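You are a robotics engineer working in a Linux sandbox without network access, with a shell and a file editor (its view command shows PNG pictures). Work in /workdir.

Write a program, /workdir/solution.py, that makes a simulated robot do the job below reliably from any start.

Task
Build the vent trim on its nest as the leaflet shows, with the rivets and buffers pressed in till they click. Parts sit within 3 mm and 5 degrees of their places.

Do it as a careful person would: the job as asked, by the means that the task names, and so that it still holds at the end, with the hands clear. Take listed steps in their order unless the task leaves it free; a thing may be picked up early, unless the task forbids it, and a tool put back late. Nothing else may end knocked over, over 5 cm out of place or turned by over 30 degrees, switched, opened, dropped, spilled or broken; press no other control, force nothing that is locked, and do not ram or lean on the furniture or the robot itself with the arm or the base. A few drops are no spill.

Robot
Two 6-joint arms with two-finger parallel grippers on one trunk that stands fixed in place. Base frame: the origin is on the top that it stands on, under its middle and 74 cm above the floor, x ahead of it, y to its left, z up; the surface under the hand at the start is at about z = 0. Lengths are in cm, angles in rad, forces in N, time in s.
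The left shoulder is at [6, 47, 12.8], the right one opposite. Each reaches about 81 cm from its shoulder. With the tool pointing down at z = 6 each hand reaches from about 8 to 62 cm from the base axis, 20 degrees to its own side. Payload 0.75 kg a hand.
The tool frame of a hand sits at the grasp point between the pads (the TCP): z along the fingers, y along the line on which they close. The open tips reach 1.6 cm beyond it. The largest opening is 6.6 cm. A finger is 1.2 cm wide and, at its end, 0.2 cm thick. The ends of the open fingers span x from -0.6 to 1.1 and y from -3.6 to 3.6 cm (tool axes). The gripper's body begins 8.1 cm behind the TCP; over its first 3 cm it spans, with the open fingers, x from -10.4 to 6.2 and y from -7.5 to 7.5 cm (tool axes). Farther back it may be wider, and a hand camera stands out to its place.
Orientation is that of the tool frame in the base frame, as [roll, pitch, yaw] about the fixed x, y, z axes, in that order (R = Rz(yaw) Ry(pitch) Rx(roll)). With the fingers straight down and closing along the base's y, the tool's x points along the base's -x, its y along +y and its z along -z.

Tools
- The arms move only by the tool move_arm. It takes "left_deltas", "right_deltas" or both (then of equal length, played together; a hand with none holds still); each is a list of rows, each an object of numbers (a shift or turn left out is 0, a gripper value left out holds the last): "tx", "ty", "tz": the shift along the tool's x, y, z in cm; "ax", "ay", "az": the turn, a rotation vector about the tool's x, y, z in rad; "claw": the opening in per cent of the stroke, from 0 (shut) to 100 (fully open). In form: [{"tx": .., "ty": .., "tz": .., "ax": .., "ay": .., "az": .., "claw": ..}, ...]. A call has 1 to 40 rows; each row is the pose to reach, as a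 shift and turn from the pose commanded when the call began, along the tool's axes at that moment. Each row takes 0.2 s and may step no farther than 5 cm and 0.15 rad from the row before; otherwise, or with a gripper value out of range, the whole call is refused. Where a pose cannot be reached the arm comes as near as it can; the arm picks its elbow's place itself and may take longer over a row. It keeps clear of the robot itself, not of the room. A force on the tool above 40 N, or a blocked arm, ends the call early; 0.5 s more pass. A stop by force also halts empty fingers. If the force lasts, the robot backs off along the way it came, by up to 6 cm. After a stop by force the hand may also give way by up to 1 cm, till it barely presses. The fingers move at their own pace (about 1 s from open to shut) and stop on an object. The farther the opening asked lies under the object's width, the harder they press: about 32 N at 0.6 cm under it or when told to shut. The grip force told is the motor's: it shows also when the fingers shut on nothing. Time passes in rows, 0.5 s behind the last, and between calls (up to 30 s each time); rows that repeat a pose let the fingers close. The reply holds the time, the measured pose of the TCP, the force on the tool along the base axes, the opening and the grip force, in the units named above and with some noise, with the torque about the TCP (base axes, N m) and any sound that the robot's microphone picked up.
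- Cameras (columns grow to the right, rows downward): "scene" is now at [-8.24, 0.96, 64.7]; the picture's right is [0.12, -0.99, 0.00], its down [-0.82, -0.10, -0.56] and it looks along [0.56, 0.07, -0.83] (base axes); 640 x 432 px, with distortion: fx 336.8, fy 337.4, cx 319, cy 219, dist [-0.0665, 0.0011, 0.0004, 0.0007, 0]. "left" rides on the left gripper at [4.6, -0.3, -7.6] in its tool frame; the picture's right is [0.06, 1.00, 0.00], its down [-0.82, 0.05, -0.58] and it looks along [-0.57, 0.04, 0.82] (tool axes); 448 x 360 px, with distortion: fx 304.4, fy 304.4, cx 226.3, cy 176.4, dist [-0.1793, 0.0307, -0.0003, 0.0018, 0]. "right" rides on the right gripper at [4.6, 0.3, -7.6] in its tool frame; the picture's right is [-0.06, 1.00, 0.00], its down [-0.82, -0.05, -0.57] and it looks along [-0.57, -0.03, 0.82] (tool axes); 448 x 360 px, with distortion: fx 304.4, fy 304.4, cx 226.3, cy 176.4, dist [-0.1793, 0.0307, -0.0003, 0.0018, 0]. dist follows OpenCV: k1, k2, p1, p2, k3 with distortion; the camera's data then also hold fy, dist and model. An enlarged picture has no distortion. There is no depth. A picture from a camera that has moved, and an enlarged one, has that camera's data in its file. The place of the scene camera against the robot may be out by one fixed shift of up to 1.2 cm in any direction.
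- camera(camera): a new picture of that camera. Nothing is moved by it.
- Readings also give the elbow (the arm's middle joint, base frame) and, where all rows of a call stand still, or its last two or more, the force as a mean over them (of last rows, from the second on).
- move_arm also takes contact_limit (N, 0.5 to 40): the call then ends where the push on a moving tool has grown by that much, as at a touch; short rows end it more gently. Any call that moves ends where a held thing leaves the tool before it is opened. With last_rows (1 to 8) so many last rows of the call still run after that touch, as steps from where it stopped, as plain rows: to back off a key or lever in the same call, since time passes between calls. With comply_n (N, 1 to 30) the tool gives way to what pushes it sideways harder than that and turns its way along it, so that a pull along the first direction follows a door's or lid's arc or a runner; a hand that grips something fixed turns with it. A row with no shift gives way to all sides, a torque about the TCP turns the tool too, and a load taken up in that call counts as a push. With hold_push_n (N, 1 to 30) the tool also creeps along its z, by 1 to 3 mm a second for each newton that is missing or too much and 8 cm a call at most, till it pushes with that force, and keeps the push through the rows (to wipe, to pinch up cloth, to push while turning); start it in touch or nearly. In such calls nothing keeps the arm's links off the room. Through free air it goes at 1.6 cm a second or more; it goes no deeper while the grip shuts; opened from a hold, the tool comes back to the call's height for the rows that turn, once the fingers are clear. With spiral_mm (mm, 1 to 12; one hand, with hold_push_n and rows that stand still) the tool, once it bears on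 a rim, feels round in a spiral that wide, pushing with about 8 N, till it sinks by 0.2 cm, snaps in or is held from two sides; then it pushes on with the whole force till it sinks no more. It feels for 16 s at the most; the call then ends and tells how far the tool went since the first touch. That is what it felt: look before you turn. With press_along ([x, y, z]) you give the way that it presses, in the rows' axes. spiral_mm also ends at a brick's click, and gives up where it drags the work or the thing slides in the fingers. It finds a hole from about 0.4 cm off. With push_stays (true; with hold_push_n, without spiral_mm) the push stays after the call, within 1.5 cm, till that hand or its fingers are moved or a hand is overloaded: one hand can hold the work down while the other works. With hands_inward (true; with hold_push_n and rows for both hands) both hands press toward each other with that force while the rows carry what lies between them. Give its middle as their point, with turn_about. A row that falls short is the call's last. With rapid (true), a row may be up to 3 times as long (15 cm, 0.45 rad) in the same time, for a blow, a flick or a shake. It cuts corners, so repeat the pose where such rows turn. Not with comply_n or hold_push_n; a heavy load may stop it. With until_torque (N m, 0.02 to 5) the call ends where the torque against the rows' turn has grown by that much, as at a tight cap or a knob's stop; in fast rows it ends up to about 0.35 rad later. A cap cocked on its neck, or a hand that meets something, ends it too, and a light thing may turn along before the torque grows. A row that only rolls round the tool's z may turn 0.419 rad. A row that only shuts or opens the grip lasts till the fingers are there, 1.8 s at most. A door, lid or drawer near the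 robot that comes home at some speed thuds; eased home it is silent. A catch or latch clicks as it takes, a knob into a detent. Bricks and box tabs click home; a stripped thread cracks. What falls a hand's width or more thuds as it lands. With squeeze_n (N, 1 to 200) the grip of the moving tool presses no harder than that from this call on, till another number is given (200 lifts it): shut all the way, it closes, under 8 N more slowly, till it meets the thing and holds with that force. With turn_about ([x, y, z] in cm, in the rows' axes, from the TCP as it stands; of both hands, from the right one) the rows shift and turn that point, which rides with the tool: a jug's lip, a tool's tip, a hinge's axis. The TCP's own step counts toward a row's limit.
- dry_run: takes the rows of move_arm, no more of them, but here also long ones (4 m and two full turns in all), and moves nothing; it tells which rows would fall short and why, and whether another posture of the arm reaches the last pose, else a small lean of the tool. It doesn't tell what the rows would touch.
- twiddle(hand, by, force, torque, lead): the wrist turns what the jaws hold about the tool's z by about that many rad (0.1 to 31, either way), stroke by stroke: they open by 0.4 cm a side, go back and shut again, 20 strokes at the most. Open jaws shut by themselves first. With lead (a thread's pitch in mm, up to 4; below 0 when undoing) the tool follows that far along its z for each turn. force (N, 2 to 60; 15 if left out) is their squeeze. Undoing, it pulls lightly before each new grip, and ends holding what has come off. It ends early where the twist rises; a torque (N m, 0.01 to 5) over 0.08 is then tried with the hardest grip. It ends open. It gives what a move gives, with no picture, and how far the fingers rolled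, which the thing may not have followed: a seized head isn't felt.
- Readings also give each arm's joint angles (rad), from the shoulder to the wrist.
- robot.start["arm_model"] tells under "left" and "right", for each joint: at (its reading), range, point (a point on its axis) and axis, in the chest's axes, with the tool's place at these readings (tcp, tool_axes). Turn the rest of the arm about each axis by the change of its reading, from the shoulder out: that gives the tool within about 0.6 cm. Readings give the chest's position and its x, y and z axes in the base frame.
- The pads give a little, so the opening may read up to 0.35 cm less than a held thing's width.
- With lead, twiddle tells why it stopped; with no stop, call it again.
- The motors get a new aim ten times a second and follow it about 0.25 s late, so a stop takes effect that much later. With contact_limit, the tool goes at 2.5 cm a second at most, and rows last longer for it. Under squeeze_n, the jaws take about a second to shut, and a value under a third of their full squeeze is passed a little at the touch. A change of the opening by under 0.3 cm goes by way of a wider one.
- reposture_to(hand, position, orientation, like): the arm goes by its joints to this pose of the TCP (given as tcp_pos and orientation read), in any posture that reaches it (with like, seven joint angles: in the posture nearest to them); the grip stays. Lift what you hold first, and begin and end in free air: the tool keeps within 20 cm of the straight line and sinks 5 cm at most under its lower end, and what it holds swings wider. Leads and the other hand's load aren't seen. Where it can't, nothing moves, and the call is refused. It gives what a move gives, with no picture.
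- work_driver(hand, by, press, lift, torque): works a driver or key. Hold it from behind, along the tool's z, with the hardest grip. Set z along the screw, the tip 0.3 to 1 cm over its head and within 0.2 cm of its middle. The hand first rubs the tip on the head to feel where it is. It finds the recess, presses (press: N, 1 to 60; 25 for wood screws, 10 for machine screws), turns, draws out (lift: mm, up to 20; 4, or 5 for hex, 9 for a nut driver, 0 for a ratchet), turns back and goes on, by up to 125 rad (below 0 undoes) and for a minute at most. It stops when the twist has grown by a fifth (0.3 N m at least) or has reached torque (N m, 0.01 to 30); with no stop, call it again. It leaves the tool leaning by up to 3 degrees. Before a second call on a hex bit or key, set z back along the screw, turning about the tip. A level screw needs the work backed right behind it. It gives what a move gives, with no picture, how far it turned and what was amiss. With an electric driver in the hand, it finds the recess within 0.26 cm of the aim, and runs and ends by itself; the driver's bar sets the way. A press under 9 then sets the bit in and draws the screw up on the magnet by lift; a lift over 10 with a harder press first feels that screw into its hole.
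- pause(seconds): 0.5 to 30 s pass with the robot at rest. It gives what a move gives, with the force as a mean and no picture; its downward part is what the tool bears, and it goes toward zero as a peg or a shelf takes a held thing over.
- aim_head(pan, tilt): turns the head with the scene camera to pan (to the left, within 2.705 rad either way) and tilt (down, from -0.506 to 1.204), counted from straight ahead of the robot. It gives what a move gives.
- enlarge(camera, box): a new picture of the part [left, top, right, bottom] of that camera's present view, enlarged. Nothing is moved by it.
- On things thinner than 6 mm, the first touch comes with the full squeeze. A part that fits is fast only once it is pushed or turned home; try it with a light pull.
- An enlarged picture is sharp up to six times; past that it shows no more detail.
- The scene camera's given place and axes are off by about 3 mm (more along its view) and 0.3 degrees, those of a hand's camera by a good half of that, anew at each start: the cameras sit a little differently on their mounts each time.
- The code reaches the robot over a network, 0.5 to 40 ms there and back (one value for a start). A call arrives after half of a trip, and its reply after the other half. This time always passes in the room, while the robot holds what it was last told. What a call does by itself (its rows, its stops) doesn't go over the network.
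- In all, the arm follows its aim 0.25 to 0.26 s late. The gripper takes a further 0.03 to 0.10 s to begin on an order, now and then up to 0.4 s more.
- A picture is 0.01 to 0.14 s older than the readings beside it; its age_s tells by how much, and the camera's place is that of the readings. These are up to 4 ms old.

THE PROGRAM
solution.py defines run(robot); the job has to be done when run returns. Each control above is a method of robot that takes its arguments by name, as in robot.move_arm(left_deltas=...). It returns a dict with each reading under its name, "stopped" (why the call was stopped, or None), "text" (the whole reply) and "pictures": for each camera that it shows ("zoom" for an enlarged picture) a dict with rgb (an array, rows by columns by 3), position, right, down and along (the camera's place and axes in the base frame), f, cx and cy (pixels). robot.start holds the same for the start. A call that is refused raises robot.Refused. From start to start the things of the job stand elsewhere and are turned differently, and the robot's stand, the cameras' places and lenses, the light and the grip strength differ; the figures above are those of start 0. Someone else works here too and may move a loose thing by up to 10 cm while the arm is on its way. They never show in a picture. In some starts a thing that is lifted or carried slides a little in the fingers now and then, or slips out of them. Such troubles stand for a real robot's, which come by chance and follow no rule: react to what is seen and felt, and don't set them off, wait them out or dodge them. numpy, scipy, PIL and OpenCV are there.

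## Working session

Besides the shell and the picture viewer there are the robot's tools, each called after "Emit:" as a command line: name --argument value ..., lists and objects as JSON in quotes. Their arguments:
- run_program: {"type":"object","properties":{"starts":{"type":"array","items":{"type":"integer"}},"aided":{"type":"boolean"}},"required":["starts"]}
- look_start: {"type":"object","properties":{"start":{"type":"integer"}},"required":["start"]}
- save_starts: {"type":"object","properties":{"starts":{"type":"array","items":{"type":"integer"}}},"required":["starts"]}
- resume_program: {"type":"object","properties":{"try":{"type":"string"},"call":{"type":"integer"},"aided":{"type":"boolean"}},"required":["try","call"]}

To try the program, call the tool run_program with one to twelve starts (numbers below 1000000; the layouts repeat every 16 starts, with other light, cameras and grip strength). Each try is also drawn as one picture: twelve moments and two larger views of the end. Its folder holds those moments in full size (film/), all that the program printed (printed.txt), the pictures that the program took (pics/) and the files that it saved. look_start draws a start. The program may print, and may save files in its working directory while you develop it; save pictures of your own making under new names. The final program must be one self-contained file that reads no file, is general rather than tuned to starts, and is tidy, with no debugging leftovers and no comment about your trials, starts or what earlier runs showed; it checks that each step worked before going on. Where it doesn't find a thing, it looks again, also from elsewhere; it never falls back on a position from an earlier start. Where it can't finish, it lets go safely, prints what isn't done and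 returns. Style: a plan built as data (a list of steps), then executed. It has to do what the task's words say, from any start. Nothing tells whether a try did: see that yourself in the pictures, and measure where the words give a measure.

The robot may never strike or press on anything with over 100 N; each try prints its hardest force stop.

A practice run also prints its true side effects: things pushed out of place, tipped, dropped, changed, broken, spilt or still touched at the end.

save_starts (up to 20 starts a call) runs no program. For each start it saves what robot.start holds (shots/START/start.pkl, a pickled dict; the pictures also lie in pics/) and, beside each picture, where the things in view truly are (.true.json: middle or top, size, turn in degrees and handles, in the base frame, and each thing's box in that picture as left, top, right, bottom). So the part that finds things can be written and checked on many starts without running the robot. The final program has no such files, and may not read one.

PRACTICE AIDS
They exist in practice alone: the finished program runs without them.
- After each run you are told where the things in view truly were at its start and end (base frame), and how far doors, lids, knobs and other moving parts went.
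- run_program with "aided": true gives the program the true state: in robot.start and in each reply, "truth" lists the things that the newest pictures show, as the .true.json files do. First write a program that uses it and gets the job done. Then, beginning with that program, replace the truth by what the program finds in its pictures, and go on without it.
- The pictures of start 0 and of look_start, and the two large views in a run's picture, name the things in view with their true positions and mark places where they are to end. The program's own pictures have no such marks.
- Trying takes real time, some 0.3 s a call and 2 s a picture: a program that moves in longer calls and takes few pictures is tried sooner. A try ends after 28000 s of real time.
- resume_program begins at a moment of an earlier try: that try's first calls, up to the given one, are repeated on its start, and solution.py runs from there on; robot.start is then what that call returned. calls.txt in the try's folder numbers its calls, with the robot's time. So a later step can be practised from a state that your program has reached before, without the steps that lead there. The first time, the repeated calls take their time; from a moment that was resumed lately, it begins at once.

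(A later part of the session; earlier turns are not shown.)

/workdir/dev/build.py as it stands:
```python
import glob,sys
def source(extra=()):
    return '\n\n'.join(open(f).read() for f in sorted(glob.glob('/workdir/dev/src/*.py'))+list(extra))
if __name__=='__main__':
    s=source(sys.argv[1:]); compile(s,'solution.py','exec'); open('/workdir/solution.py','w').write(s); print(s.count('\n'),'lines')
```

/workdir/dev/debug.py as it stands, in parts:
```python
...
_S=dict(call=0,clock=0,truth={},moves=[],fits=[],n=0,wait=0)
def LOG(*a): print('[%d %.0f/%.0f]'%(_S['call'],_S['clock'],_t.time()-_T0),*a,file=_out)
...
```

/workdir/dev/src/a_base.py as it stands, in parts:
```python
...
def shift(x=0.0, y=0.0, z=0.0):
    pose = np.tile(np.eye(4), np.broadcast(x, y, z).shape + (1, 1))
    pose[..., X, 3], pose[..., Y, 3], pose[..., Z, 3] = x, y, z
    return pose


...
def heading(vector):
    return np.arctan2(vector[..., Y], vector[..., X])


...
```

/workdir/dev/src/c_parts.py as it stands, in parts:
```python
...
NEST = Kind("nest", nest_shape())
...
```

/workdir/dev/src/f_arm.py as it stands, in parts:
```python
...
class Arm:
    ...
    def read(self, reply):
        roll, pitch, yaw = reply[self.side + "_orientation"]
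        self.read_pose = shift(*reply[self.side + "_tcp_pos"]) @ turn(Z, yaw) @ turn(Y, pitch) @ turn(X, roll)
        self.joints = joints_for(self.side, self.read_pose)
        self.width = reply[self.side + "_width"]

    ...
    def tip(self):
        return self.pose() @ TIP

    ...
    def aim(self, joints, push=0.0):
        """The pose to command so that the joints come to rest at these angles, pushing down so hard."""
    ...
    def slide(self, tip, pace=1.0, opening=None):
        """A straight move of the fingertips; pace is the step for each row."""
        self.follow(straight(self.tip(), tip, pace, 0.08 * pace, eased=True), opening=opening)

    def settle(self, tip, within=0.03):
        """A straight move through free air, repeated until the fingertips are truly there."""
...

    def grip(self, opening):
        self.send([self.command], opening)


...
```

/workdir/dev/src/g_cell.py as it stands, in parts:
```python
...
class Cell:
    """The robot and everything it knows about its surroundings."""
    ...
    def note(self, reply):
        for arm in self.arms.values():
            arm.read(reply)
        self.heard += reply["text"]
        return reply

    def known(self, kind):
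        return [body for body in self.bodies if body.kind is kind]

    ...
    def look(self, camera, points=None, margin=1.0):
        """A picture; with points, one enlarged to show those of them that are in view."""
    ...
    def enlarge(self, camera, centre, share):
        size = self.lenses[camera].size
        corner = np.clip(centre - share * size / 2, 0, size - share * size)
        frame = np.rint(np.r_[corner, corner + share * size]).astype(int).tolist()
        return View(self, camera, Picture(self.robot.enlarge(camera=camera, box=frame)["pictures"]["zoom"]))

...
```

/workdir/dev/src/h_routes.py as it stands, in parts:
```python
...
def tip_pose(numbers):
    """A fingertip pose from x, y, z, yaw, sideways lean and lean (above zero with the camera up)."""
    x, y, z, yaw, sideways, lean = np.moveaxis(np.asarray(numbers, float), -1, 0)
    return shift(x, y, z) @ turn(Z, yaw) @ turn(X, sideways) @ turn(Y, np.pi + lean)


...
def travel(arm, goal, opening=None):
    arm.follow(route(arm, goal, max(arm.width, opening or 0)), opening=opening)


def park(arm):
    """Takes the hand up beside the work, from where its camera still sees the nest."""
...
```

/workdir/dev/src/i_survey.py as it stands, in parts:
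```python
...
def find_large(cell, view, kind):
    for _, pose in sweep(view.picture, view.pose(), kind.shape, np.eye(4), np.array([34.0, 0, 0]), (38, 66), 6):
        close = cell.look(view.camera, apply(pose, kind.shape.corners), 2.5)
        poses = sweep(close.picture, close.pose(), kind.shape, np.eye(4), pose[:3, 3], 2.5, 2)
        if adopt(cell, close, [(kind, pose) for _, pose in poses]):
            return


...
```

```bash
cd /workdir; cut -c1-170 $(ls -d runs/* | tail -1)/out.txt | head -90
```

```text
[2 0/9]    see s nest0 sup 0.84 seen 131 chi 1.7 LOOSE d [-0.41 -0.23  0.37] [36.16  1.27  0.  ] tilt 0.0 yaw -89.8 
[3 10/11]   move l 16 to [27. 47. 24.] lean -14 miss [-0.11  0.01 -0.53] 20.3 mrad F [-2.5 -1.7 -2.2] w 6.61
[4 13/12]   move r 14 to [ 27.   -45.73  24.  ] lean -14 miss [ 0.07 -0.03 -0.29] 16.4 mrad F [-0.7  0.3  0.2] w 6.61
[5 13/13]    see s nest0 sup 0.89 seen 131 chi 0.8 d [-0.02  0.    0.02] [36.15  1.19  0.  ] tilt 0.0 yaw -89.7 
[6 13/18]    see s leaflet1 sup 0.76 seen 334 chi 2.4 LOOSE d [-0.06 -0.11  0.22] [53.2   0.08  0.24] tilt 1.1 yaw -80.2 
[8 13/26]    see s rivet holder2 sup 0.98 seen 72 chi 0.2 LOOSE d [ 0.03 -0.12 -0.01] [ 41.5  -28.69  -0.  ] tilt 0.0 yaw -89.7 | err [-0.5   0.31 -0.  ] tilt 0
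[9 13/34]    see s carrier3 sup 0.92 seen 197 chi 0.6 LOOSE d [ 0.17  0.08 -0.02] [25.39 42.22 -0.  ] tilt 0.0 yaw 85.7 | err [-0.91  0.22 -0.  ] tilt 0
[10 13/42]    see s rim4 sup 0.78 seen 94 chi 0.2 LOOSE d [-0.11 -0.09 -0.01] [54.91 39.83 -0.  ] tilt 0.0 yaw 116.8 | err [-0.79  0.43 -0.07] tilt 0
[20 13/57]    see s long vane5 sup 0.95 seen 61 chi 0.1 LOOSE d [-0.02  0.03 -0.  ] [ 14.92 -24.08  -0.  ] tilt 0.0 yaw 122.8 | err [-0.48  0.22 -0.08] tilt 0
[20 13/65]    see s long vane6 sup 0.95 seen 61 chi 0.1 LOOSE d [-0.01  0.02 -0.  ] [ 14.92 -24.08  -0.  ] tilt 0.0 yaw 122.8 | err [-0.48  0.22 -0.08] tilt 0
[20 13/71]    see s short vane7 sup 0.76 seen 50 chi 4.8 LOOSE d [ 0.79  0.48 -0.01] [ 15.23 -23.86  -0.  ] tilt 0.0 yaw 122.8 | err [  1.23 -17.56  -0.08] tilt 0
[20 13/77]    see s short vane8 sup 0.76 seen 50 chi 5.5 LOOSE d [ 0.81  0.56 -0.01] [ 15.15 -23.91  -0.  ] tilt 0.0 yaw -57.2 | err [  1.15 -17.61  -0.08] tilt 0
[20 13/90]   patch [ 14.9  -24.19] size 12.8 w 90.8 ['long vane', 'long vane', 'short vane', 'short vane']
[21 13/104]    see s closing bar9 sup 0.94 seen 50 chi 0.1 LOOSE d [-0.03 -0.03  0.  ] [15.82 15.1   0.  ] tilt 0.0 yaw -178.1 | err [-0.88  0.1  -0.06] tilt 0
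[21 13/118]   patch [15.51 15.04] size 22.4 w 70.0 ['closing bar']
[22 13/139]    see s buffer10 sup 0.86 seen 10 chi 0.0 LOOSE d [ 0.    0.04 -0.  ] [ 31.73 -28.77   1.1 ] tilt 0.0 yaw -116.5 | err [-0.67  0.13 -0.05] tilt 0
[22 13/150]    see s buffer11 sup 0.81 seen 5 chi 0.1 LOOSE d [ 0.02  0.12 -0.  ] [ 32.06 -29.02   0.75] tilt 90.0 yaw 134.1 | err [-0.37 -0.08 -0.45] tilt 0
[22 13/156]    see s rivet12 sup 0.75 seen 11 chi 0.1 LOOSE d [-0.   -0.02 -0.01] [ 26.6  -31.62   0.68] tilt 77.4 yaw -138.7 | err [-0.68  0.13  0.03] tilt 77
[22 13/163]   patch [ 33.98 -34.58] size 16.8 w 67.3 ['buffer', 'buffer', 'rivet']
[23 13/179]   patch [ 56.74 -31.98] size 12.2 w 53.3 []
[24 13/196]   patch [51.08  6.62] size 37.5 w 48.9 []
[25 13/206]   patch [13.23 -6.04] size 11.9 w 45.9 []
[26 13/214]    see s rivet13 sup 0.69 seen 7 chi 0.0 LOOSE d [-0.02 -0.01  0.  ] [ 32.19 -18.03   1.59] tilt 45.0 yaw 150.9 | err [-1.68  0.73  0.6 ] tilt 77
[26 13/219]    see s rivet14 sup 0.70 seen 7 chi 0.1 LOOSE d [ 0.01 -0.08  0.  ] [ 32.22 -18.02   1.59] tilt 45.0 yaw 163.2 | err [-1.61  0.84  0.6 ] tilt 77
[26 13/224]    see s rivet15 sup 0.73 seen 6 chi 0.2 LOOSE d [ 0.01  0.   -0.02] [ 32.94 -18.42   0.67] tilt 73.5 yaw 141.3 | err [-0.84  0.17 -0.03] tilt 77
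[26 13/230]    see s rivet16 sup 0.62 seen 11 chi 0.2 LOOSE d [-0.03  0.03  0.  ] [ 44.02 -16.23   1.59] tilt 44.9 yaw -65.0 | err [-1.39  0.42  0.6 ] tilt 77
[26 13/235]   patch [ 34.91 -18.14] size 13.1 w 33.3 ['rivet', 'rivet', 'rivet', 'rivet']
[27 13/254]    see s rivet17 sup 0.81 seen 11 chi 0.1 LOOSE d [ 0.01 -0.05 -0.01] [ 23.69 -17.83   0.68] tilt 77.4 yaw 90.8 | err [-0.8   0.09  0.03] tilt 77
[27 13/254]   patch [ 23.65 -17.62] size 5.2 w 25.4 ['rivet']
[28 179/261]   move l 35 to [60.37 41.97 11.77] lean 6 miss [ 0.09 -0.13  0.37] 28.9 mrad F [ 8.3  0.3 -0.4] w 6.61
[29 179/262]    see l carrier3 sup 0.87 seen 167 chi 1.1 d [ 1.41  0.13 -0.97] [25.33 42.15  0.  ] tilt 0.0 yaw 85.6 | err [-0.97  0.15  0.  ] tilt 0
[29 179/262]    see l rim4 sup 0.75 seen 68 chi 1.8 d [-0.    0.06 -0.12] [54.81 39.69 -0.  ] tilt 0.0 yaw 116.6 | err [-0.89  0.29 -0.07] tilt 0
[30 184/265]   move l 21 to [ 27.25 -11.34   9.77] lean -17 miss [ 0.13 -0.07  0.74] 23.3 mrad F [-1.9  9.1 -1.1] w 6.61
[31 184/266]    see l nest0 sup 0.80 seen 78 chi 2.2 d [ 0.38 -0.08  0.16] [36.01  1.16  0.  ] tilt 0.0 yaw -89.8 
[31 184/266]    see l rim4 sup 0.73 seen 43 chi 0.3 d [ 0.03 -0.01 -0.03] [54.81 39.69 -0.01] tilt 0.0 yaw 116.6 | err [-0.89  0.29 -0.07] tilt 0
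[31 184/266]    see l rivet holder2 sup 0.97 seen 34 chi 2.7 d [-0.01 -0.02  0.07] [ 41.31 -28.83   0.  ] tilt 0.0 yaw -89.8 | err [-0.69  0.17  0.  ] tilt 0
[32 190/269]   move l 21 to [26.44 47.16 12.18] lean 29 miss [ 0.25 -0.08 -0.33] 23.8 mrad F [1.3 0.  0.3] w 6.61
[33 190/270]    see l carrier3 sup 0.80 seen 156 chi 5.5 d [0.   0.13 0.18] [25.32 42.15  0.  ] tilt 0.0 yaw 85.6 | err [-0.98  0.15  0.  ] tilt 0
[34 192/272]   move l 9 to [50.47 38.97 12.49] lean 29 miss [-0.07 -0.09 -0.05] 23.3 mrad F [-3.3  0.6 -0.9] w 6.61
[35 192/273]    see l rim4 sup 0.73 seen 71 chi 2.6 d [ 0.02 -0.08 -0.04] [54.79 39.67 -0.01] tilt 0.0 yaw 116.6 | err [-0.91  0.27 -0.07] tilt 0
[36 200/277]   move l 32 to [20.38 40.62 12.18] lean 29 miss [ 0.14 -0.24 -0.38] 25.5 mrad F [ 1.5 -2.4 -0.2] w 6.61
[37 200/279]    see l carrier3 sup 0.83 seen 154 chi 0.5 d [ 0.03 -0.    0.01] [25.33 42.16  0.  ] tilt 0.0 yaw 85.6 | err [-0.97  0.16  0.  ] tilt 0
[38 204/281]   move l 19 to [44.31 12.6  10.24] lean -17 miss [ 0.15 -0.13  0.51] 27.5 mrad F [-5.9  6.6 -3.1] w 6.61
[39 204/282]    see l nest0 sup 0.76 seen 55 chi 7.7 d [-0.11  0.03  0.02] [36.    1.17  0.  ] tilt 0.0 yaw -89.8 
[40 207/284]   move l 10 to [53.25 35.61 12.49] lean 29 miss [ 0.1  -0.24  0.25] 24.6 mrad F [ 5.2 -2.8  0. ] w 6.61
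[41 207/284]    see l rim4 sup 0.77 seen 84 chi 2.6 d [-0.04 -0.04 -0.02] [54.78 39.66 -0.01] tilt 0.0 yaw 116.6 | err [-0.92  0.26 -0.07] tilt 0
[42 212/287]   move l 18 to [27. 47. 24.] lean -14 miss [-0.03  0.04 -0.33] 26.0 mrad F [3.4 0.9 2. ] w 6.61
[43 217/290]   move r 21 to [37.3  -4.28 12.12] lean 6 miss [0.14 0.14 0.44] 22.9 mrad F [-4.1 -6.9 -1.7] w 6.61
[44 217/291]    see r nest0 sup 0.82 seen 44 chi 0.7 d [0.38 0.1  0.21] [36.    1.16  0.  ] tilt 0.0 yaw -89.8 
[45 220/293]   move r 12 to [ 48.59 -33.3   10.3 ] lean -17 miss [0.26 0.12 0.12] 19.3 mrad F [-6.7 -0.1 -0.9] w 6.61
[46 220/294]    see r rivet holder2 sup 0.83 seen 59 chi 7.1 d [-0.08  0.27  0.06] [ 41.3  -28.82   0.  ] tilt 0.0 yaw -89.8 | err [-0.7   0.18  0.  ] tilt 0
[46 220/294]    see r nest0 sup 0.89 seen 45 chi 3.0 d [-0.05  0.01  0.11] [36.    1.17  0.  ] tilt 0.0 yaw -89.8 
[47 224/296]   move r 13 to [ 32.29 -18.39   9.59] lean -17 miss [0.26 0.29 0.27] 24.8 mrad F [ 4.2  2.8 -0.5] w 6.61
[48 224/297]    see r carrier3 sup 0.78 seen 184 chi 4.5 LOOSE d [-0.46 -0.18 -0.43] [24.85 42.01  0.  ] tilt 0.0 yaw 85.7 | err [-1.45  0.01  0.  ] tilt 0
[48 224/298]    see r nest0 sup 0.71 seen 113 chi 6.9 d [-0.2  -0.15 -0.06] [36.01  1.17  0.  ] tilt 0.0 yaw -89.8 
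[48 224/298]    see r rim4 sup 0.76 seen 60 chi 0.1 d [0.   0.   0.01] [54.78 39.67 -0.01] tilt 0.0 yaw 116.6 | err [-0.92  0.27 -0.07] tilt 0
[49 227/301]   move r 10 to [34.56  3.1   9.75] lean -17 miss [0.23 0.07 0.45] 22.0 mrad F [-3.5 -5.7 -1. ] w 6.61
[50 227/302]    see r rim4 sup 0.74 seen 84 chi 1.6 d [ 0.14 -0.04  0.  ] [54.78 39.67 -0.01] tilt 0.0 yaw 116.6 | err [-0.92  0.27 -0.07] tilt 0
[50 227/302]    see r nest0 sup 0.87 seen 45 chi 5.1 d [ 0.07 -0.01 -0.04] [36.01  1.17  0.  ] tilt 0.0 yaw -89.8 
[50 227/302]    see r carrier3 sup 0.86 seen 29 chi 3.7 d [ 0.14  0.09 -0.01] [25.27 42.3   0.  ] tilt 0.0 yaw 85.5 | err [-1.03  0.3   0.  ] tilt 0
[51 233/305]   move r 21 to [ 46.15 -27.67  12.42] lean 29 miss [0.28 0.07 0.39] 20.0 mrad F [3.2 0.9 0.8] w 6.61
[52 233/306]    see r rivet holder2 sup 0.73 seen 63 chi 5.7 d [ 0.09 -0.01 -0.04] [ 41.32 -28.83  -0.  ] tilt 0.0 yaw -89.8 | err [-0.68  0.17 -0.  ] tilt 0
[53 237/309]   move r 15 to [ 42.46 -33.68  12.42] lean 29 miss [0.28 0.14 0.14] 20.9 mrad F [ 4.7  0.2 -0.3] w 6.61
[54 237/310]    see r rivet holder2 sup 0.91 seen 56 chi 3.7 d [-0.01 -0.08  0.01] [ 41.32 -28.83  -0.  ] tilt 0.0 yaw -89.8 | err [-0.68  0.17 -0.  ] tilt 0
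[54 237/310]    see r nest0 sup 0.78 seen 34 chi 2.0 d [-0.02 -0.   -0.06] [36.    1.17  0.  ] tilt 0.0 yaw -89.8 
[55 241/313]   move r 15 to [31.62 10.74 12.58] lean 29 miss [0.21 0.18 0.42] 18.3 mrad F [-2.9 -7.4 -1.2] w 6.61
[56 241/314]    see r nest0 sup 0.80 seen 66 chi 6.8 d [-0.01 -0.07 -0.02] [36.    1.17  0.  ] tilt 0.0 yaw -89.8 
[57 247/318]   move r 28 to [ 27.   -45.83  24.  ] lean -14 miss [-0.04 -0.01 -0.42] 19.1 mrad F [-2.1  1.4 -2. ] w 6.61
[57 247/318] left [ -4.4    0.76  -0.26  25.82  21.08 -31.97] [2.7  0.9  1.12 0.49 1.1  1.41] [-0.53 -0.03 -0.01]
[57 247/318] right [  8.14   0.82   2.58 -12.07   5.27  27.31] [2.76 1.28 1.52 0.7  1.34 1.57] [-0.41  0.06  0.14]
[57 247/318] END wait 130
```

```bash
cd /workdir/dev; python3 - <<'E'
s=open('src/f_arm.py').read()
s=s.replace('''    def grip(self, opening):''','''    def synchronise(self):
        """Rows count from the commanded pose, which is not told; a move to a given pose makes it known."""
        pose = self.command = self.aim(self.joints)
        angles = [np.arctan2(pose[Z, Y], pose[Z, Z]), -np.arcsin(pose[Z, X]), heading(pose[:, X])]
        self.cell.note(self.cell.robot.reposture_to(hand=self.side, position=pose[:3, 3].tolist(),
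                                                    orientation=np.array(angles).tolist()))

    def grip(self, opening):''')
open('src/f_arm.py','w').write(s)
E
cat > p2.py <<'E'
def run(robot):
    cell = Cell(robot)
    find_large(cell, cell.look("scene"), NEST)
    for arm in cell.arms.values(): park(arm); arm.synchronise(); LOG('sync',arm.tip()[:3,3])
    st={k:v for k,v in _S['last'].items()}
    r=robot.camera(camera='scene'); pics=[r['pictures']['scene']]
    for i,j in product(range(6),repeat=2):
        x,y=round(i*(640-112)/5),round(j*(432-76)/5); pics.append(robot.enlarge(camera='scene',box=[x,y,x+112,y+76])['pictures']['zoom'])
    _pk.dump(dict(state=st,start=robot.start,pics=pics,truth=r['truth']),open('mosaic.pkl','wb'))
    arm=cell.arms['left']
    for p in ([35,20,9,.3,0,-.3],[20,15,9,-1.5,0,.3]):
        T=tip_pose(p); travel(arm,shift(z=3.5)@T); arm.settle(shift(z=1.5)@T); arm.slide(T,.5); LOG('descended')
    T=arm.tip(); cell.note(robot.pause(seconds=3)); LOG('creep',arm.tip()[:3,3]-T[:3,3])
E
python3 build.py p2.py debug.py
```

```text
1538 lines
```

Emit:
run_program --starts '[32]' --aided true

```text
start 32: the program ran to its end; ended at 48 s after 60 calls; force stops 0; side effects: none; picture: runs/011_start32/film.png
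truly, at the start (base frame, cm): trim carrier middle [26.3, 42.0, 0.9], turned 85.0 degrees; red rim middle [55.7, 39.4, 0.6], turned 116.0 degrees; closing bar middle [16.7, 15.0, 0.6], turned -178.0 degrees; short vane middle [34.8, -36.9, 0.8], turned 5.0 degrees; long vane middle [57.1, -32.1, 0.8], turned 144.0 degrees; long vane middle [15.4, -24.3, 0.8], turned 123.0 degrees; short vane middle [14.0, -6.3, 0.8], turned 114.0 degrees; push rivet middle [24.5, -18.6, 0.5], turned 179.0 degrees; push rivet middle [34.3, -19.0, 0.5], turned -125.0 degrees; push rivet middle [27.8, -31.3, 0.5], turned -48.0 degrees; push rivet middle [31.0, -23.5, 0.5], turned 47.0 degrees; push rivet middle [45.2, -16.2, 0.5], turned 43.0 degrees; push rivet middle [22.5, 1.3, 0.5], turned 91.0 degrees; rubber buffer middle [20.5, -37.5, 1.2], turned 62.0 degrees; rubber buffer middle [32.4, -28.9, 1.2], turned -20.0 degrees; rivet holder middle [42.0, -29.0, 0.8], turned -90.0 degrees
truly, at the end (base frame, cm): trim carrier middle [26.3, 42.0, 0.9], turned 85.0 degrees; red rim middle [55.7, 39.4, 0.6], turned 116.0 degrees; closing bar middle [16.7, 15.0, 0.6], turned -178.0 degrees; short vane middle [34.8, -36.9, 0.8], turned 5.0 degrees; long vane middle [57.1, -32.1, 0.8], turned 144.0 degrees; long vane middle [15.4, -24.3, 0.8], turned 123.0 degrees; short vane middle [14.0, -6.3, 0.8], turned 114.0 degrees; push rivet middle [24.5, -18.6, 0.5], turned 179.0 degrees; push rivet middle [34.3, -19.0, 0.5], turned -125.0 degrees; push rivet middle [27.8, -31.3, 0.5], turned -48.0 degrees; push rivet middle [31.0, -23.5, 0.5], turned 47.0 degrees; push rivet middle [45.2, -16.2, 0.5], turned 43.0 degrees; push rivet middle [22.5, 1.3, 0.5], turned 91.0 degrees; rubber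 buffer middle [20.5, -37.5, 1.2], turned 62.0 degrees; rubber buffer middle [32.4, -28.9, 1.2], turned -20.0 degrees; rivet holder middle [42.0, -29.0, 0.8], turned -90.0 degrees
```

```bash
cd /workdir; cut -c1-150 $(ls -d runs/* | tail -1)/out.txt | head -40
```

```text
[2 0/10]    see s nest0 sup 0.79 seen 130 chi 1.7 LOOSE d [ 0.5   0.23 -0.39] [36.76  1.41 -0.  ] tilt 0.0 yaw -90.0 
[3 11/13]   move l 17 to [27. 47. 24.] lean -14 miss [-0.21  0.12 -0.67] 24.4 mrad F [-1.8 -1.1 -3.2] w 6.61
[4 12/14] sync [26.8  47.18 23.34]
[5 15/16]   move r 15 to [ 27.   -45.59  24.  ] lean -14 miss [ 0.13 -0.06 -0.36] 21.5 mrad F [-1.   0.9 -0.7] w 6.61
[6 16/16] sync [ 27.11 -45.68  23.64]
[44 23/40]   move l 17 to [35.  20.  12.5] lean -17 miss [-0.17  0.13 -0.03] 4.5 mrad F [-2.2  3.  -1. ] w 6.61
[45 24/41]   move l 4 to [35.  20.  10.5] lean -17 miss [ 0.   -0.16  0.15] 4.7 mrad F [ 1.1 -0.1  1.6] w 6.61
[46 25/42]   move l 3 to [35.  20.  10.5] lean -17 miss [ 0.05 -0.05  0.05] 5.3 mrad F [ 3.4 -4.7  0.7] w 6.61
[47 26/43]   move l 3 to [35.  20.  10.5] lean -17 miss [ 0.05 -0.01  0.03] 1.9 mrad F [-0.8  1.2 -0.7] w 6.61
[48 28/44]   move l 3 to [35.  20.  10.5] lean -17 miss [-0.02  0.06 -0.03] 2.1 mrad F [ 1.2 -2.4  1. ] w 6.61
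[49 29/45]   move l 3 to [35.  20.  10.5] lean -17 miss [0.02 0.02 0.01] 1.8 mrad F [-2.4  4.  -0.5] w 6.61
[50 30/46]   move l 3 to [35.  20.  10.5] lean -17 miss [ 0.05 -0.02 -0.02] 4.4 mrad F [ 3.9 -3.6  0.5] w 6.61
[51 31/47]   move l 5 to [35. 20.  9.] lean -17 miss [-0.01  0.08  0.14] 5.2 mrad F [-0.5 -0.5  1.8] w 6.61
[51 31/47] descended
[52 36/49]   move l 18 to [20.  15.  12.5] lean 17 miss [-0.02  0.07  0.04] 9.6 mrad F [-1.6  4.9 -1.9] w 6.61
[53 37/50]   move l 5 to [20.  15.  10.5] lean 17 miss [-0.02 -0.01  0.17] 2.1 mrad F [ 0.2 -0.8  1.8] w 6.61
[54 38/51]   move l 3 to [20.  15.  10.5] lean 17 miss [-0.   -0.02  0.03] 2.1 mrad F [ 0.1 -0.2  2.4] w 6.61
[55 39/51]   move l 3 to [20.  15.  10.5] lean 17 miss [-0.01 -0.   -0.09] 4.8 mrad F [-0.8 -0.6  1.1] w 6.61
[56 40/52]   move l 3 to [20.  15.  10.5] lean 17 miss [-0.01  0.05 -0.07] 4.3 mrad F [ 1.4 -5.6 -0.5] w 6.61
[57 42/53]   move l 3 to [20.  15.  10.5] lean 17 miss [ 0.02  0.04 -0.05] 6.0 mrad F [ 1.  -1.6 -1.7] w 6.61
[58 43/53]   move l 3 to [20.  15.  10.5] lean 17 miss [-0.04 -0.05  0.04] 3.4 mrad F [-1.1  0.  -2.9] w 6.61
[59 44/54]   move l 6 to [20. 15.  9.] lean 17 miss [-0.03 -0.01 -0.  ] 6.8 mrad F [-0.1 -1.2  2. ] w 6.61
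[59 44/54] descended
[60 48/56] creep [ 0.03  0.08 -0.08]
[60 48/56] END wait 48
```

```bash
cd /workdir; ls; ls dev dev/src; wc -l dev/src/*.py; ls runs
```

```text
dev
pics
runs
shots
solution.py
start0
dev:
build.py
cal1.pkl
cal1.py
cal2.py
cal3.py
debug.py
fr.py
fr2.py
lib.py
mock.py
mont.py
p1.py
p2.py
probe_lib.py
shapefit.py
src
t1.py
t2.py
t3.py
t4.py
t5.py
t6.py
t7.py
t8.py
t9.py
v0.py

dev/src:
a_base.py
b_shapes.py
c_parts.py
d_vision.py
e_belief.py
f_arm.py
g_cell.py
h_routes.py
i_survey.py
j_grasps.py
k_task.py
  121 dev/src/a_base.py
  169 dev/src/b_shapes.py
  136 dev/src/c_parts.py
  206 dev/src/d_vision.py
  109 dev/src/e_belief.py
  149 dev/src/f_arm.py
  171 dev/src/g_cell.py
   92 dev/src/h_routes.py
  158 dev/src/i_survey.py
   87 dev/src/j_grasps.py
   20 dev/src/k_task.py
 1418 total
002_start1
003_start2
004_start2
005_start13
005_start14
005_start18
005_start2
006_start0
006_start9
007_start2
008_start2
009_start0
009_start7
010_start0
011_start32
```

```bash
cd /workdir/dev/src; cat a_base.py b_shapes.py c_parts.py
```

```text
"""Builds the vent trim on its nest.

Parts are found and followed by fitting their outlines to the pictures. One Kalman filter
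holds their poses together with the errors of the arms and cameras, so every picture also
calibrates the robot. Lengths are in cm, angles in rad and forces in N; a pose is a 4x4 matrix.
"""
from collections import namedtuple
from functools import cached_property, lru_cache
from itertools import product

import cv2
import numpy as np
from scipy import ndimage
from scipy.linalg import block_diag
from scipy.spatial import ConvexHull, cKDTree
from scipy.spatial.distance import cdist

# ------------------------------------------------------------------ poses

X, Y, Z = range(3)
UP = np.array([0.0, 0.0, 1.0])


def shift(x=0.0, y=0.0, z=0.0):
    pose = np.tile(np.eye(4), np.broadcast(x, y, z).shape + (1, 1))
    pose[..., X, 3], pose[..., Y, 3], pose[..., Z, 3] = x, y, z
    return pose


def turn(axis, angle):
    pose = np.tile(np.eye(4), np.shape(angle) + (1, 1))
    i, j = (axis + 1) % 3, (axis + 2) % 3
    pose[..., i, i] = pose[..., j, j] = np.cos(angle)
    pose[..., j, i], pose[..., i, j] = np.sin(angle), -np.sin(angle)
    return pose


def from_twist(twist):
    """The pose for a shift and a rotation vector, given as six numbers."""
    pose = np.eye(4)
    pose[:3, :3], pose[:3, 3] = cv2.Rodrigues(np.array(twist[3:], float))[0], twist[:3]
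    return pose


def to_twist(pose):
    return np.concatenate([pose[:3, 3], cv2.Rodrigues(pose[:3, :3].copy())[0].ravel()])


def between(a, b):
    """Pose b as seen from pose a."""
    return np.linalg.inv(a) @ b


def apply(pose, points):
    return np.atleast_2d(points) @ np.swapaxes(pose[..., :3, :3], -1, -2) + pose[..., None, :3, 3]


def length(vectors):
    return np.linalg.norm(vectors, axis=-1)


def unit(vectors):
    return vectors / (length(vectors)[..., None] + 1e-12)


def tilt_of(pose):
    return np.arccos(np.clip(pose[..., Z, Z], -1, 1))


def heading(vector):
    return np.arctan2(vector[..., Y], vector[..., X])


# ------------------------------------------------------------------ arm kinematics

SHOULDER = {"left": np.array([6.0, 47.0, 12.8]), "right": np.array([6.0, -47.0, 12.8])}
UPPER_ARM, ELBOW_OFFSET, FOREARM, HAND = 30.0, 5.955, 30.0, 19.98
JOINT_AXES = (Z, Y, Y, Z, Y, Z)
JOINT_LOW = np.array([-2.6, -1.5, 0.45, -2.6, 0.25, -2.95])
JOINT_HIGH = np.array([2.6, 1.19, 3.0, 2.6, 2.13, 2.95])


def joint_frames(side, joints):
    """The frames of the six joints; the last one is the tool's."""
    links = (SHOULDER[side], 0, (ELBOW_OFFSET, 0, UPPER_ARM), (0, 0, FOREARM), 0, (0, 0, HAND))
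    frames = [np.eye(4)]
    for i, (axis, link) in enumerate(zip(JOINT_AXES, links)):
        step = turn(axis, joints[..., i])
        step[..., :3, 3] = link
        frames.append(frames[-1] @ step)
    return frames[1:]


def tool_pose(side, joints):
    return joint_frames(side, joints)[-1]


def tool_jacobian(side, joints, point=None):
    """Shift of a point on the tool and turn of the tool for each joint, in base axes."""
    frames = joint_frames(side, joints)
    point = frames[-1][:3, 3] if point is None else point
    axes = np.array([frame[:3, axis] for frame, axis in zip(frames, JOINT_AXES)])
    return np.c_[np.cross(axes, point - np.array(frames)[:, :3, 3]), axes].T


def joints_for(side, pose):
    """Elbow-up joint angles for tool poses; NaN where they are out of reach."""
    wrist = pose[..., :3, 3] - HAND * pose[..., :3, Z] - SHOULDER[side]
    out, up, span = length(wrist[..., :2]), wrist[..., Z], length(wrist)
    upper = np.hypot(UPPER_ARM, ELBOW_OFFSET)
    cosine = (upper ** 2 + span ** 2 - FOREARM ** 2) / (2 * upper * span)
    lean = np.arctan2(out, up) - np.arccos(np.where(np.abs(cosine) <= 1, cosine, np.nan))
    forearm = np.arctan2(out - upper * np.sin(lean), up - upper * np.cos(lean))
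    waist, shoulder = heading(wrist), lean - np.arctan2(ELBOW_OFFSET, UPPER_ARM)
    rest = np.swapaxes(turn(Z, waist) @ turn(Y, forearm), -1, -2) @ pose
    return np.stack([waist, shoulder, forearm - shoulder, heading(rest[..., Z]), tilt_of(rest),
                     np.arctan2(rest[..., Z, Y], -rest[..., Z, X])], -1)


def joint_margin(joints):
    return np.nan_to_num(np.minimum(joints - JOINT_LOW, JOINT_HIGH - joints).min(-1), nan=-1.0)
# ------------------------------------------------------------------ shapes

EDGE_STEP = 0.07


def edge_samples(start, end, face_a, face_b):
    """Rows of (point, tangent, normal of one face, normal of the other) along an edge."""
    start, end = np.array(start, float), np.array(end, float)
    count = max(1, round(length(end - start) / EDGE_STEP))
    rows = np.tile([start, unit(end - start), face_a, face_b], (count, 1, 1))
    rows[:, 0] += (end - start) * ((np.arange(count) + 0.5) / count)[:, None]
    return rows


class Shape:
    """A solid, known by its edges and by a test for points inside it."""

    def __init__(self, edges):
        self.edges = np.concatenate(edges)
        self.low, self.high = self.edges[:, 0].min(0), self.edges[:, 0].max(0)
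        self.corners = np.array(list(product(*zip(self.low, self.high))))

    def inside(self, points):
        raise NotImplementedError

    @cached_property
    def cloud(self):
        """Points on the solid's edges and just under its surface."""
        axes = [np.linspace(low + 0.04, high - 0.04, int((high - low) / 0.25) + 2)
                for low, high in zip(self.low, self.high)]
        points = np.stack(np.meshgrid(*axes), -1)
        solid = self.inside(points)
        return np.r_[points[solid & ~ndimage.binary_erosion(solid)], self.edges[::5, 0]]

    @cached_property
    def sparse_cloud(self):
        return self.cloud[np.unique(np.rint(self.cloud / 1.5), axis=0, return_index=True)[1]]

    def hides(self, points, eye):
        """Which of the points lie behind the solid, seen from the eye."""
        ray = eye - points + 1e-9
        limits = (np.array([self.low, self.high])[:, None] - points) / ray
        enter, leave = limits.min(0).max(1).clip(0, 1), limits.max(0).min(1).clip(0, 1)
        hidden = leave > enter
        steps = np.linspace(enter[hidden], leave[hidden], 24)[..., None]
        hidden[hidden] = self.inside(points[hidden] + steps * ray[hidden]).any(0)
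        return hidden

    def outline(self, eye):
        """Points, tangents, outward normals and weights of the edges turned to the eye."""
        point, tangent, face_a, face_b = np.swapaxes(self.edges, 0, 1)
        ray = eye - point
        sees_a, sees_b = (ray * face_a).sum(1) > 0, (ray * face_b).sum(1) > 0
        flatness = (face_a * face_b).sum(1)
        rim = sees_a != sees_b
        weight = rim + (sees_a & sees_b) * np.select([flatness > 0.9999, flatness < 0.8], [1, 0.3])
        outward = unit(np.cross(ray, tangent))
        outward *= np.sign((outward * (face_a + face_b)).sum(1))[:, None]
        outward = np.where(rim[:, None], outward, unit(face_a + face_b))
        return [column[weight > 0] for column in (point, tangent, outward, weight)]


class Turned(Shape):
    """A body of revolution about z; the profile lists (z, radius) from the bottom up."""

    def __init__(self, profile):
        self.profile = np.array(profile, float)
        corners = np.array([(radius, 0, z) for z, radius in profile], float)
        faces = [-UP, *unit(np.cross([0, 1, 0], np.diff(corners, axis=0))), UP]
        sides = 48
        half = turn(Z, np.pi / sides)[:3, :3]
        edges = []
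        for i, corner in enumerate(corners):
            count = round(2 * np.pi * corner[X] / EDGE_STEP)
            edges.append(self.around(np.array([[corner, (0, 1, 0), faces[i], faces[i + 1]]]), count))
            if i and corner[Z] > corners[i - 1, Z]:
                flank = edge_samples(corners[i - 1], corner, half @ faces[i], half.T @ faces[i])
                edges.append(self.around(flank, sides))
        super().__init__(edges)

    @staticmethod
    def around(rows, count):
        return np.concatenate([rows @ turn(Z, 2 * np.pi * i / count)[:3, :3] for i in range(count)])

    def inside(self, points):
        return length(points[..., :2]) < np.interp(points[..., Z], *self.profile.T, left=0, right=0)


class Plate(Shape):
    """A flat-bottomed part. Each layer sets the height within a polygon; later ones prevail."""
    CELL = 0.025

    def __init__(self, layers, stripes=(), pins=()):
        corners = np.concatenate([polygon for polygon, _ in layers])
        self.origin = corners.min(0) - 0.5
        self.heights = np.zeros(self.cell(corners.max(0) + 0.5)[::-1], np.float32)
        for polygon, height in layers:
            cv2.fillPoly(self.heights, [self.cell(np.array(polygon))], height)
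        edges = []
        for polygon, _ in layers:
            for start, end in self.sides(polygon, 0.0):
                edges += self.wall_edges(start, end) + self.wall_edges(end, start)
        for polygon, height in stripes:
            edges += [edge_samples(start, end, UP, UP) for start, end in self.sides(polygon, height)]
        for (x, y), pin in pins:
            edges.append(pin.edges + np.outer([1, 0, 0, 0], [x, y, 0]))
            cv2.fillPoly(self.heights, [self.cell(disc(x, y, pin.high[X] / 2))], pin.high[Z])
        super().__init__(edges)

    @staticmethod
    def sides(polygon, height):
        corners = np.c_[np.array(polygon), np.full(len(polygon), height)]
        return zip(corners, np.roll(corners, -1, 0))

    def wall_edges(self, start, end):
        normal = unit(np.cross(end - start, UP))
        top = edge_samples(start, end, normal, UP)
        inner, outer = (self.height(top[:, 0] + side * normal) for side in (-0.05, 0.05))
        foot = edge_samples(start, end, normal, -UP)[(inner > 0) & (outer == 0)]
        top[:, 0, Z] = inner
        return [top[inner > outer], foot]

    def cell(self, points):
        return np.rint((points[..., :2] - self.origin) / self.CELL).astype(np.int32)

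    def height(self, points):
        cells = self.cell(points).clip(0, np.array(self.heights.shape[::-1]) - 1)
        return self.heights[cells[..., Y], cells[..., X]]

    def inside(self, points):
        return (points[..., Z] > 0) & (points[..., Z] < self.height(points))


class Blocks(Shape):
    """Convex solids, each given by its corners."""

    def __init__(self, *blocks):
        self.hulls = [ConvexHull(corners) for corners in blocks]
        edges = []
        for hull in self.hulls:
            normals = hull.equations[:, :3]
            for i, neighbours in enumerate(hull.neighbors):
                for j in neighbours[neighbours > i]:
                    if normals[i] @ normals[j] < 0.99:
                        ends = hull.points[np.intersect1d(hull.simplices[i], hull.simplices[j])]
                        edges.append(edge_samples(*ends, normals[i], normals[j]))
        super().__init__(edges)

    def inside(self, points):
        return np.any([(points @ hull.equations[:, :3].T + hull.equations[:, 3] < 0).all(-1)
                       for hull in self.hulls], 0)


def box(x0, x1, y0, y1):
    return np.array([(x0, y0), (x1, y0), (x1, y1), (x0, y1)], float)


def disc(x, y, radius):
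    angles = np.arange(32) * np.pi / 16
    return np.c_[x + radius * np.cos(angles), y + radius * np.sin(angles)]


def mirrored(*points):
    """The points and, in reverse order, their mirror images in x."""
    return np.array([*points, *[(-x, y) for x, y in points[::-1]]], float)


def holes(centres, radius=0.31):
    return [(disc(x, y, radius), 0.0) for x, y in centres]
# ------------------------------------------------------------------ the parts

NEST_TOP, CARRIER_TOP, POCKET_FLOOR, COVER_TOP = 1.15, 1.17, 0.47, 1.07
NEST_PINS = mirrored((12.7, 2.27))
EAR_HOLES = mirrored((12.7, 1.8))
TAB_HOLES = mirrored((6.0, 6.4))
RIM_HOLES = mirrored((10.3, 4.5), (4.0, -5.1))
BAR_HOLES = mirrored((4.0, 0.0))


def nest_shape():
    pin = Turned([(NEST_TOP, 0.4), (2.64, 0.4), (2.95, 0.22)])
    return Plate([(box(-16.76, 16.76, -1.99, 0.33), 0.54), (box(-14.47, 14.47, -9.24, 9.24), NEST_TOP)],
                 pins=[(centre, pin) for centre in NEST_PINS])


def carrier_shape():
    pin = Turned([(CARRIER_TOP, 0.27), (1.55, 0.27), (1.8, 0.15)])
    layers = [(mirrored((11.48, 4.99), (11.48, -3.7), (5.0, -7.59)), CARRIER_TOP),
              (box(-13.98, 13.98, 0.61, 2.99), CARRIER_TOP)]
    layers += [(box(x - 1.19, x + 1.19, 4.5, 7.59), CARRIER_TOP) for x in (-6, 6)]
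    layers += [(box(x - 0.76, x + 0.76, near, 4.06), POCKET_FLOOR)
               for x, near in mirrored((2, -6.66), (6, -5.66))]
    layers += [(mirrored((9.21, 2.71), (9.21, -2.4), (4.37, -5.31)), 0.0)]
    layers += holes(mirrored((10.3, 3.2), (4.0, 3.8), (4.0, -6.4))) + holes(TAB_HOLES) + holes(EAR_HOLES, 0.43)
    return Plate(layers, pins=[(centre, pin) for centre in mirrored((8.0, 3.8), (10.3, -1.2))])


def rim_shape():
    band = np.r_[mirrored((11.06, 5.86), (11.06, -2.12), (4.87, -5.86)),
                 mirrored((-9.54, 5.86), (-9.54, -1.27), (-4.46, -4.34))]
    return Plate([(band, COVER_TOP)] + holes(RIM_HOLES, 0.3))


def bar_shape():
    return Plate([(box(-9.16, 9.16, -0.76, 0.76), COVER_TOP)] + holes(BAR_HOLES, 0.3))


def vane_shape(half, rib):
    return Plate([(box(-0.687, 0.687, -half, half), 0.56), (box(-0.687, 0.687, -rib, rib), 1.28)],
                 stripes=[(box(-0.305, 0.305, 0.28 - rib, rib - 0.28), 1.45)])


def holder_shape():
    return Plate([(box(-9, 9, -4, 4), 1.6)] + holes(product((-6.75, -2.25, 2.25, 6.75), (-2.25, 2.25)), 0.33))


def rivet_shape():
    return Turned([(-2.1, 0.15), (-1.88, 0.28), (0, 0.28), (0, 0.7), (0.55, 0.7), (0.7, 0.55)])


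def buffer_shape():
    return Turned([(-1.1, 0.15), (-0.88, 0.28), (0, 0.28), (0, 0.75), (0.9, 0.75), (1.2, 0.52)])


def leaflet_shape():
    """The leaning board on its stand, with the frames printed on it."""
    board = turn(X, np.radians(60))
    stand = Blocks([(x, y, z) for x in (-21, 21) for y, z in ((0, 0), (15.1, 26.15), (16, 0))])
    lines = [((-20, y, 0), (20, y, 0)) for y in (9.7, 18.5, 27.2)]
    lines += [((x, low, 0), (x, high, 0))
              for x, low, high in ((-10.1, 1, 27.2), (0, 9.7, 27.2), (5, 1, 9.7), (10.1, 9.7, 27.2))]
    stand.edges = np.concatenate([stand.edges] + [edge_samples(*apply(board, line), board[:3, Z], board[:3, Z])
                                                  for line in lines])
    return stand


# Cross-sections of a finger: z, its x range, and its y range counted from half the opening.
FINGER = np.array([(1.555, -0.2, 0.8, -0.01, 0.145), (-3.2, -1.97, 1.72, 0.48, 2.275),
                   (-4.7, -2.6, 2.6, 0.62, 2.7), (-6.3, -2.8, 2.7, 0.75, 2.7)])
TIP = shift(0.3, 0.0, 1.555)


@lru_cache(64)
def finger_shape(width, sections=4, grown=0.0):
    """Both fingers in the tool's frame."""
    rings = [[(x, width / 2 + y, z) for x, y in product((x0, x1), (y0, y1))]
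             for z, x0, x1, y0, y1 in FINGER[:sections] + grown * np.array([1, -1, 1, -1, 1])]
    return Blocks(*[np.array(a + b) * [1, side, 1] for a, b in zip(rings, rings[1:]) for side in (-1, 1)])


@lru_cache(64)
def finger_balls(width):
    """Rows of (x, y, z, radius) that fill both fingers."""
    balls = []
    for z in (1.48, 1.25, 0.95, 0.55, 0.0, -0.7, -1.6, -2.8, -4.2, -5.6, -7.0):
        x0, x1, y0, y1 = (np.interp(-z, -FINGER[:, 0], column) for column in FINGER.T[1:])
        radius = (y1 - y0) / 2
        balls += [(x, side * (width + y0 + y1) / 2, z, 1.15 * radius)
                  for x in np.linspace(x0 + radius, x1 - radius, 4 if z > 0.5 else 3) for side in (-1, 1)]
    return np.array(balls)


HAND_BALLS = np.array([(x, y, -9.6, 2.0) for x in (-1.9, 1.4) for y in (-6.1, -3, 0, 3, 6.1)]
                      + [(5.2, 0, -8.0, 1.7), (4.5, 0, -11.0, 2.2), (-5.5, 0, -11.0, 2.9)]
                      + [(-8.8, y, z, 2.4) for y in (-1, 1) for z in (-10.2, -12.5)]
                      + [(0, 0, z, 4.5) for z in (-13.5, -17.0, -20.0)])


def resting(shape, tilt):
    """The pose of a shape that is tipped about its y and touches the level z = 0."""
    return shift(z=-apply(turn(Y, tilt), shape.edges[:, 0])[:, Z].min()) @ turn(Y, tilt)


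class Kind:
    """A sort of thing. Its grasps are poses of the fingertips in its own frame."""
    round = False

    def __init__(self, name, shape, count=1, tilts=(0,), symmetry=1, grips=(), width=0.0):
        self.name, self.shape, self.count, self.width = name, shape, count, width
        self.rests = [resting(shape, np.radians(tilt)) for tilt in tilts]
        self.symmetries = turn(Z, np.arange(symmetry) * 2 * np.pi / symmetry)
        self.grasps = np.array([shift(x, y, z + 0.5 * abs(np.sin(lean))) @ turn(Z, yaw + flip) @ turn(Y, np.pi + lean)
                                for x, y, z, yaw in grips for flip in (0, np.pi)
                                for lean in np.radians(np.arange(-45, 36, 5))])


class Stud(Kind):
    """A rivet or buffer: it is held by its head, at any angle to its axis."""
    round = True

    def __init__(self, name, shape, count, tilts, grip_height):
        super().__init__(name, shape, count, tilts, symmetry=24, width=2 * shape.high[X])
        self.grasps = shift(z=grip_height) @ turn(Y, np.radians(np.arange(0, 360, 4))) @ shift(z=0.25)


NEST = Kind("nest", nest_shape())
LEAFLET = Kind("leaflet", leaflet_shape())
HOLDER = Kind("rivet holder", holder_shape())
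CARRIER = Kind("carrier", carrier_shape(), grips=[(0, 3.85, 0.25, 0), (0, -6.45, 0.25, 0)], width=2.3)
RIM = Kind("rim", rim_shape(), grips=[(0, -5.1, 0.25, 0)], width=1.6)
BAR = Kind("closing bar", bar_shape(), symmetry=2, grips=[(0, 0, 0.25, 0)], width=1.6)
LONG_VANE = Kind("long vane", vane_shape(5.28, 3.68), 2, symmetry=2, grips=[(0, 0, 0.4, np.pi / 2)], width=1.4)
SHORT_VANE = Kind("short vane", vane_shape(4.78, 2.99), 2, symmetry=2, grips=[(0, 0, 0.4, np.pi / 2)], width=1.4)
RIVET = Stud("rivet", rivet_shape(), 6, tilts=(77.4, 180, 45), grip_height=0.28)
BUFFER = Stud("buffer", buffer_shape(), 2, tilts=(0, 90, 180), grip_height=0.5)
```

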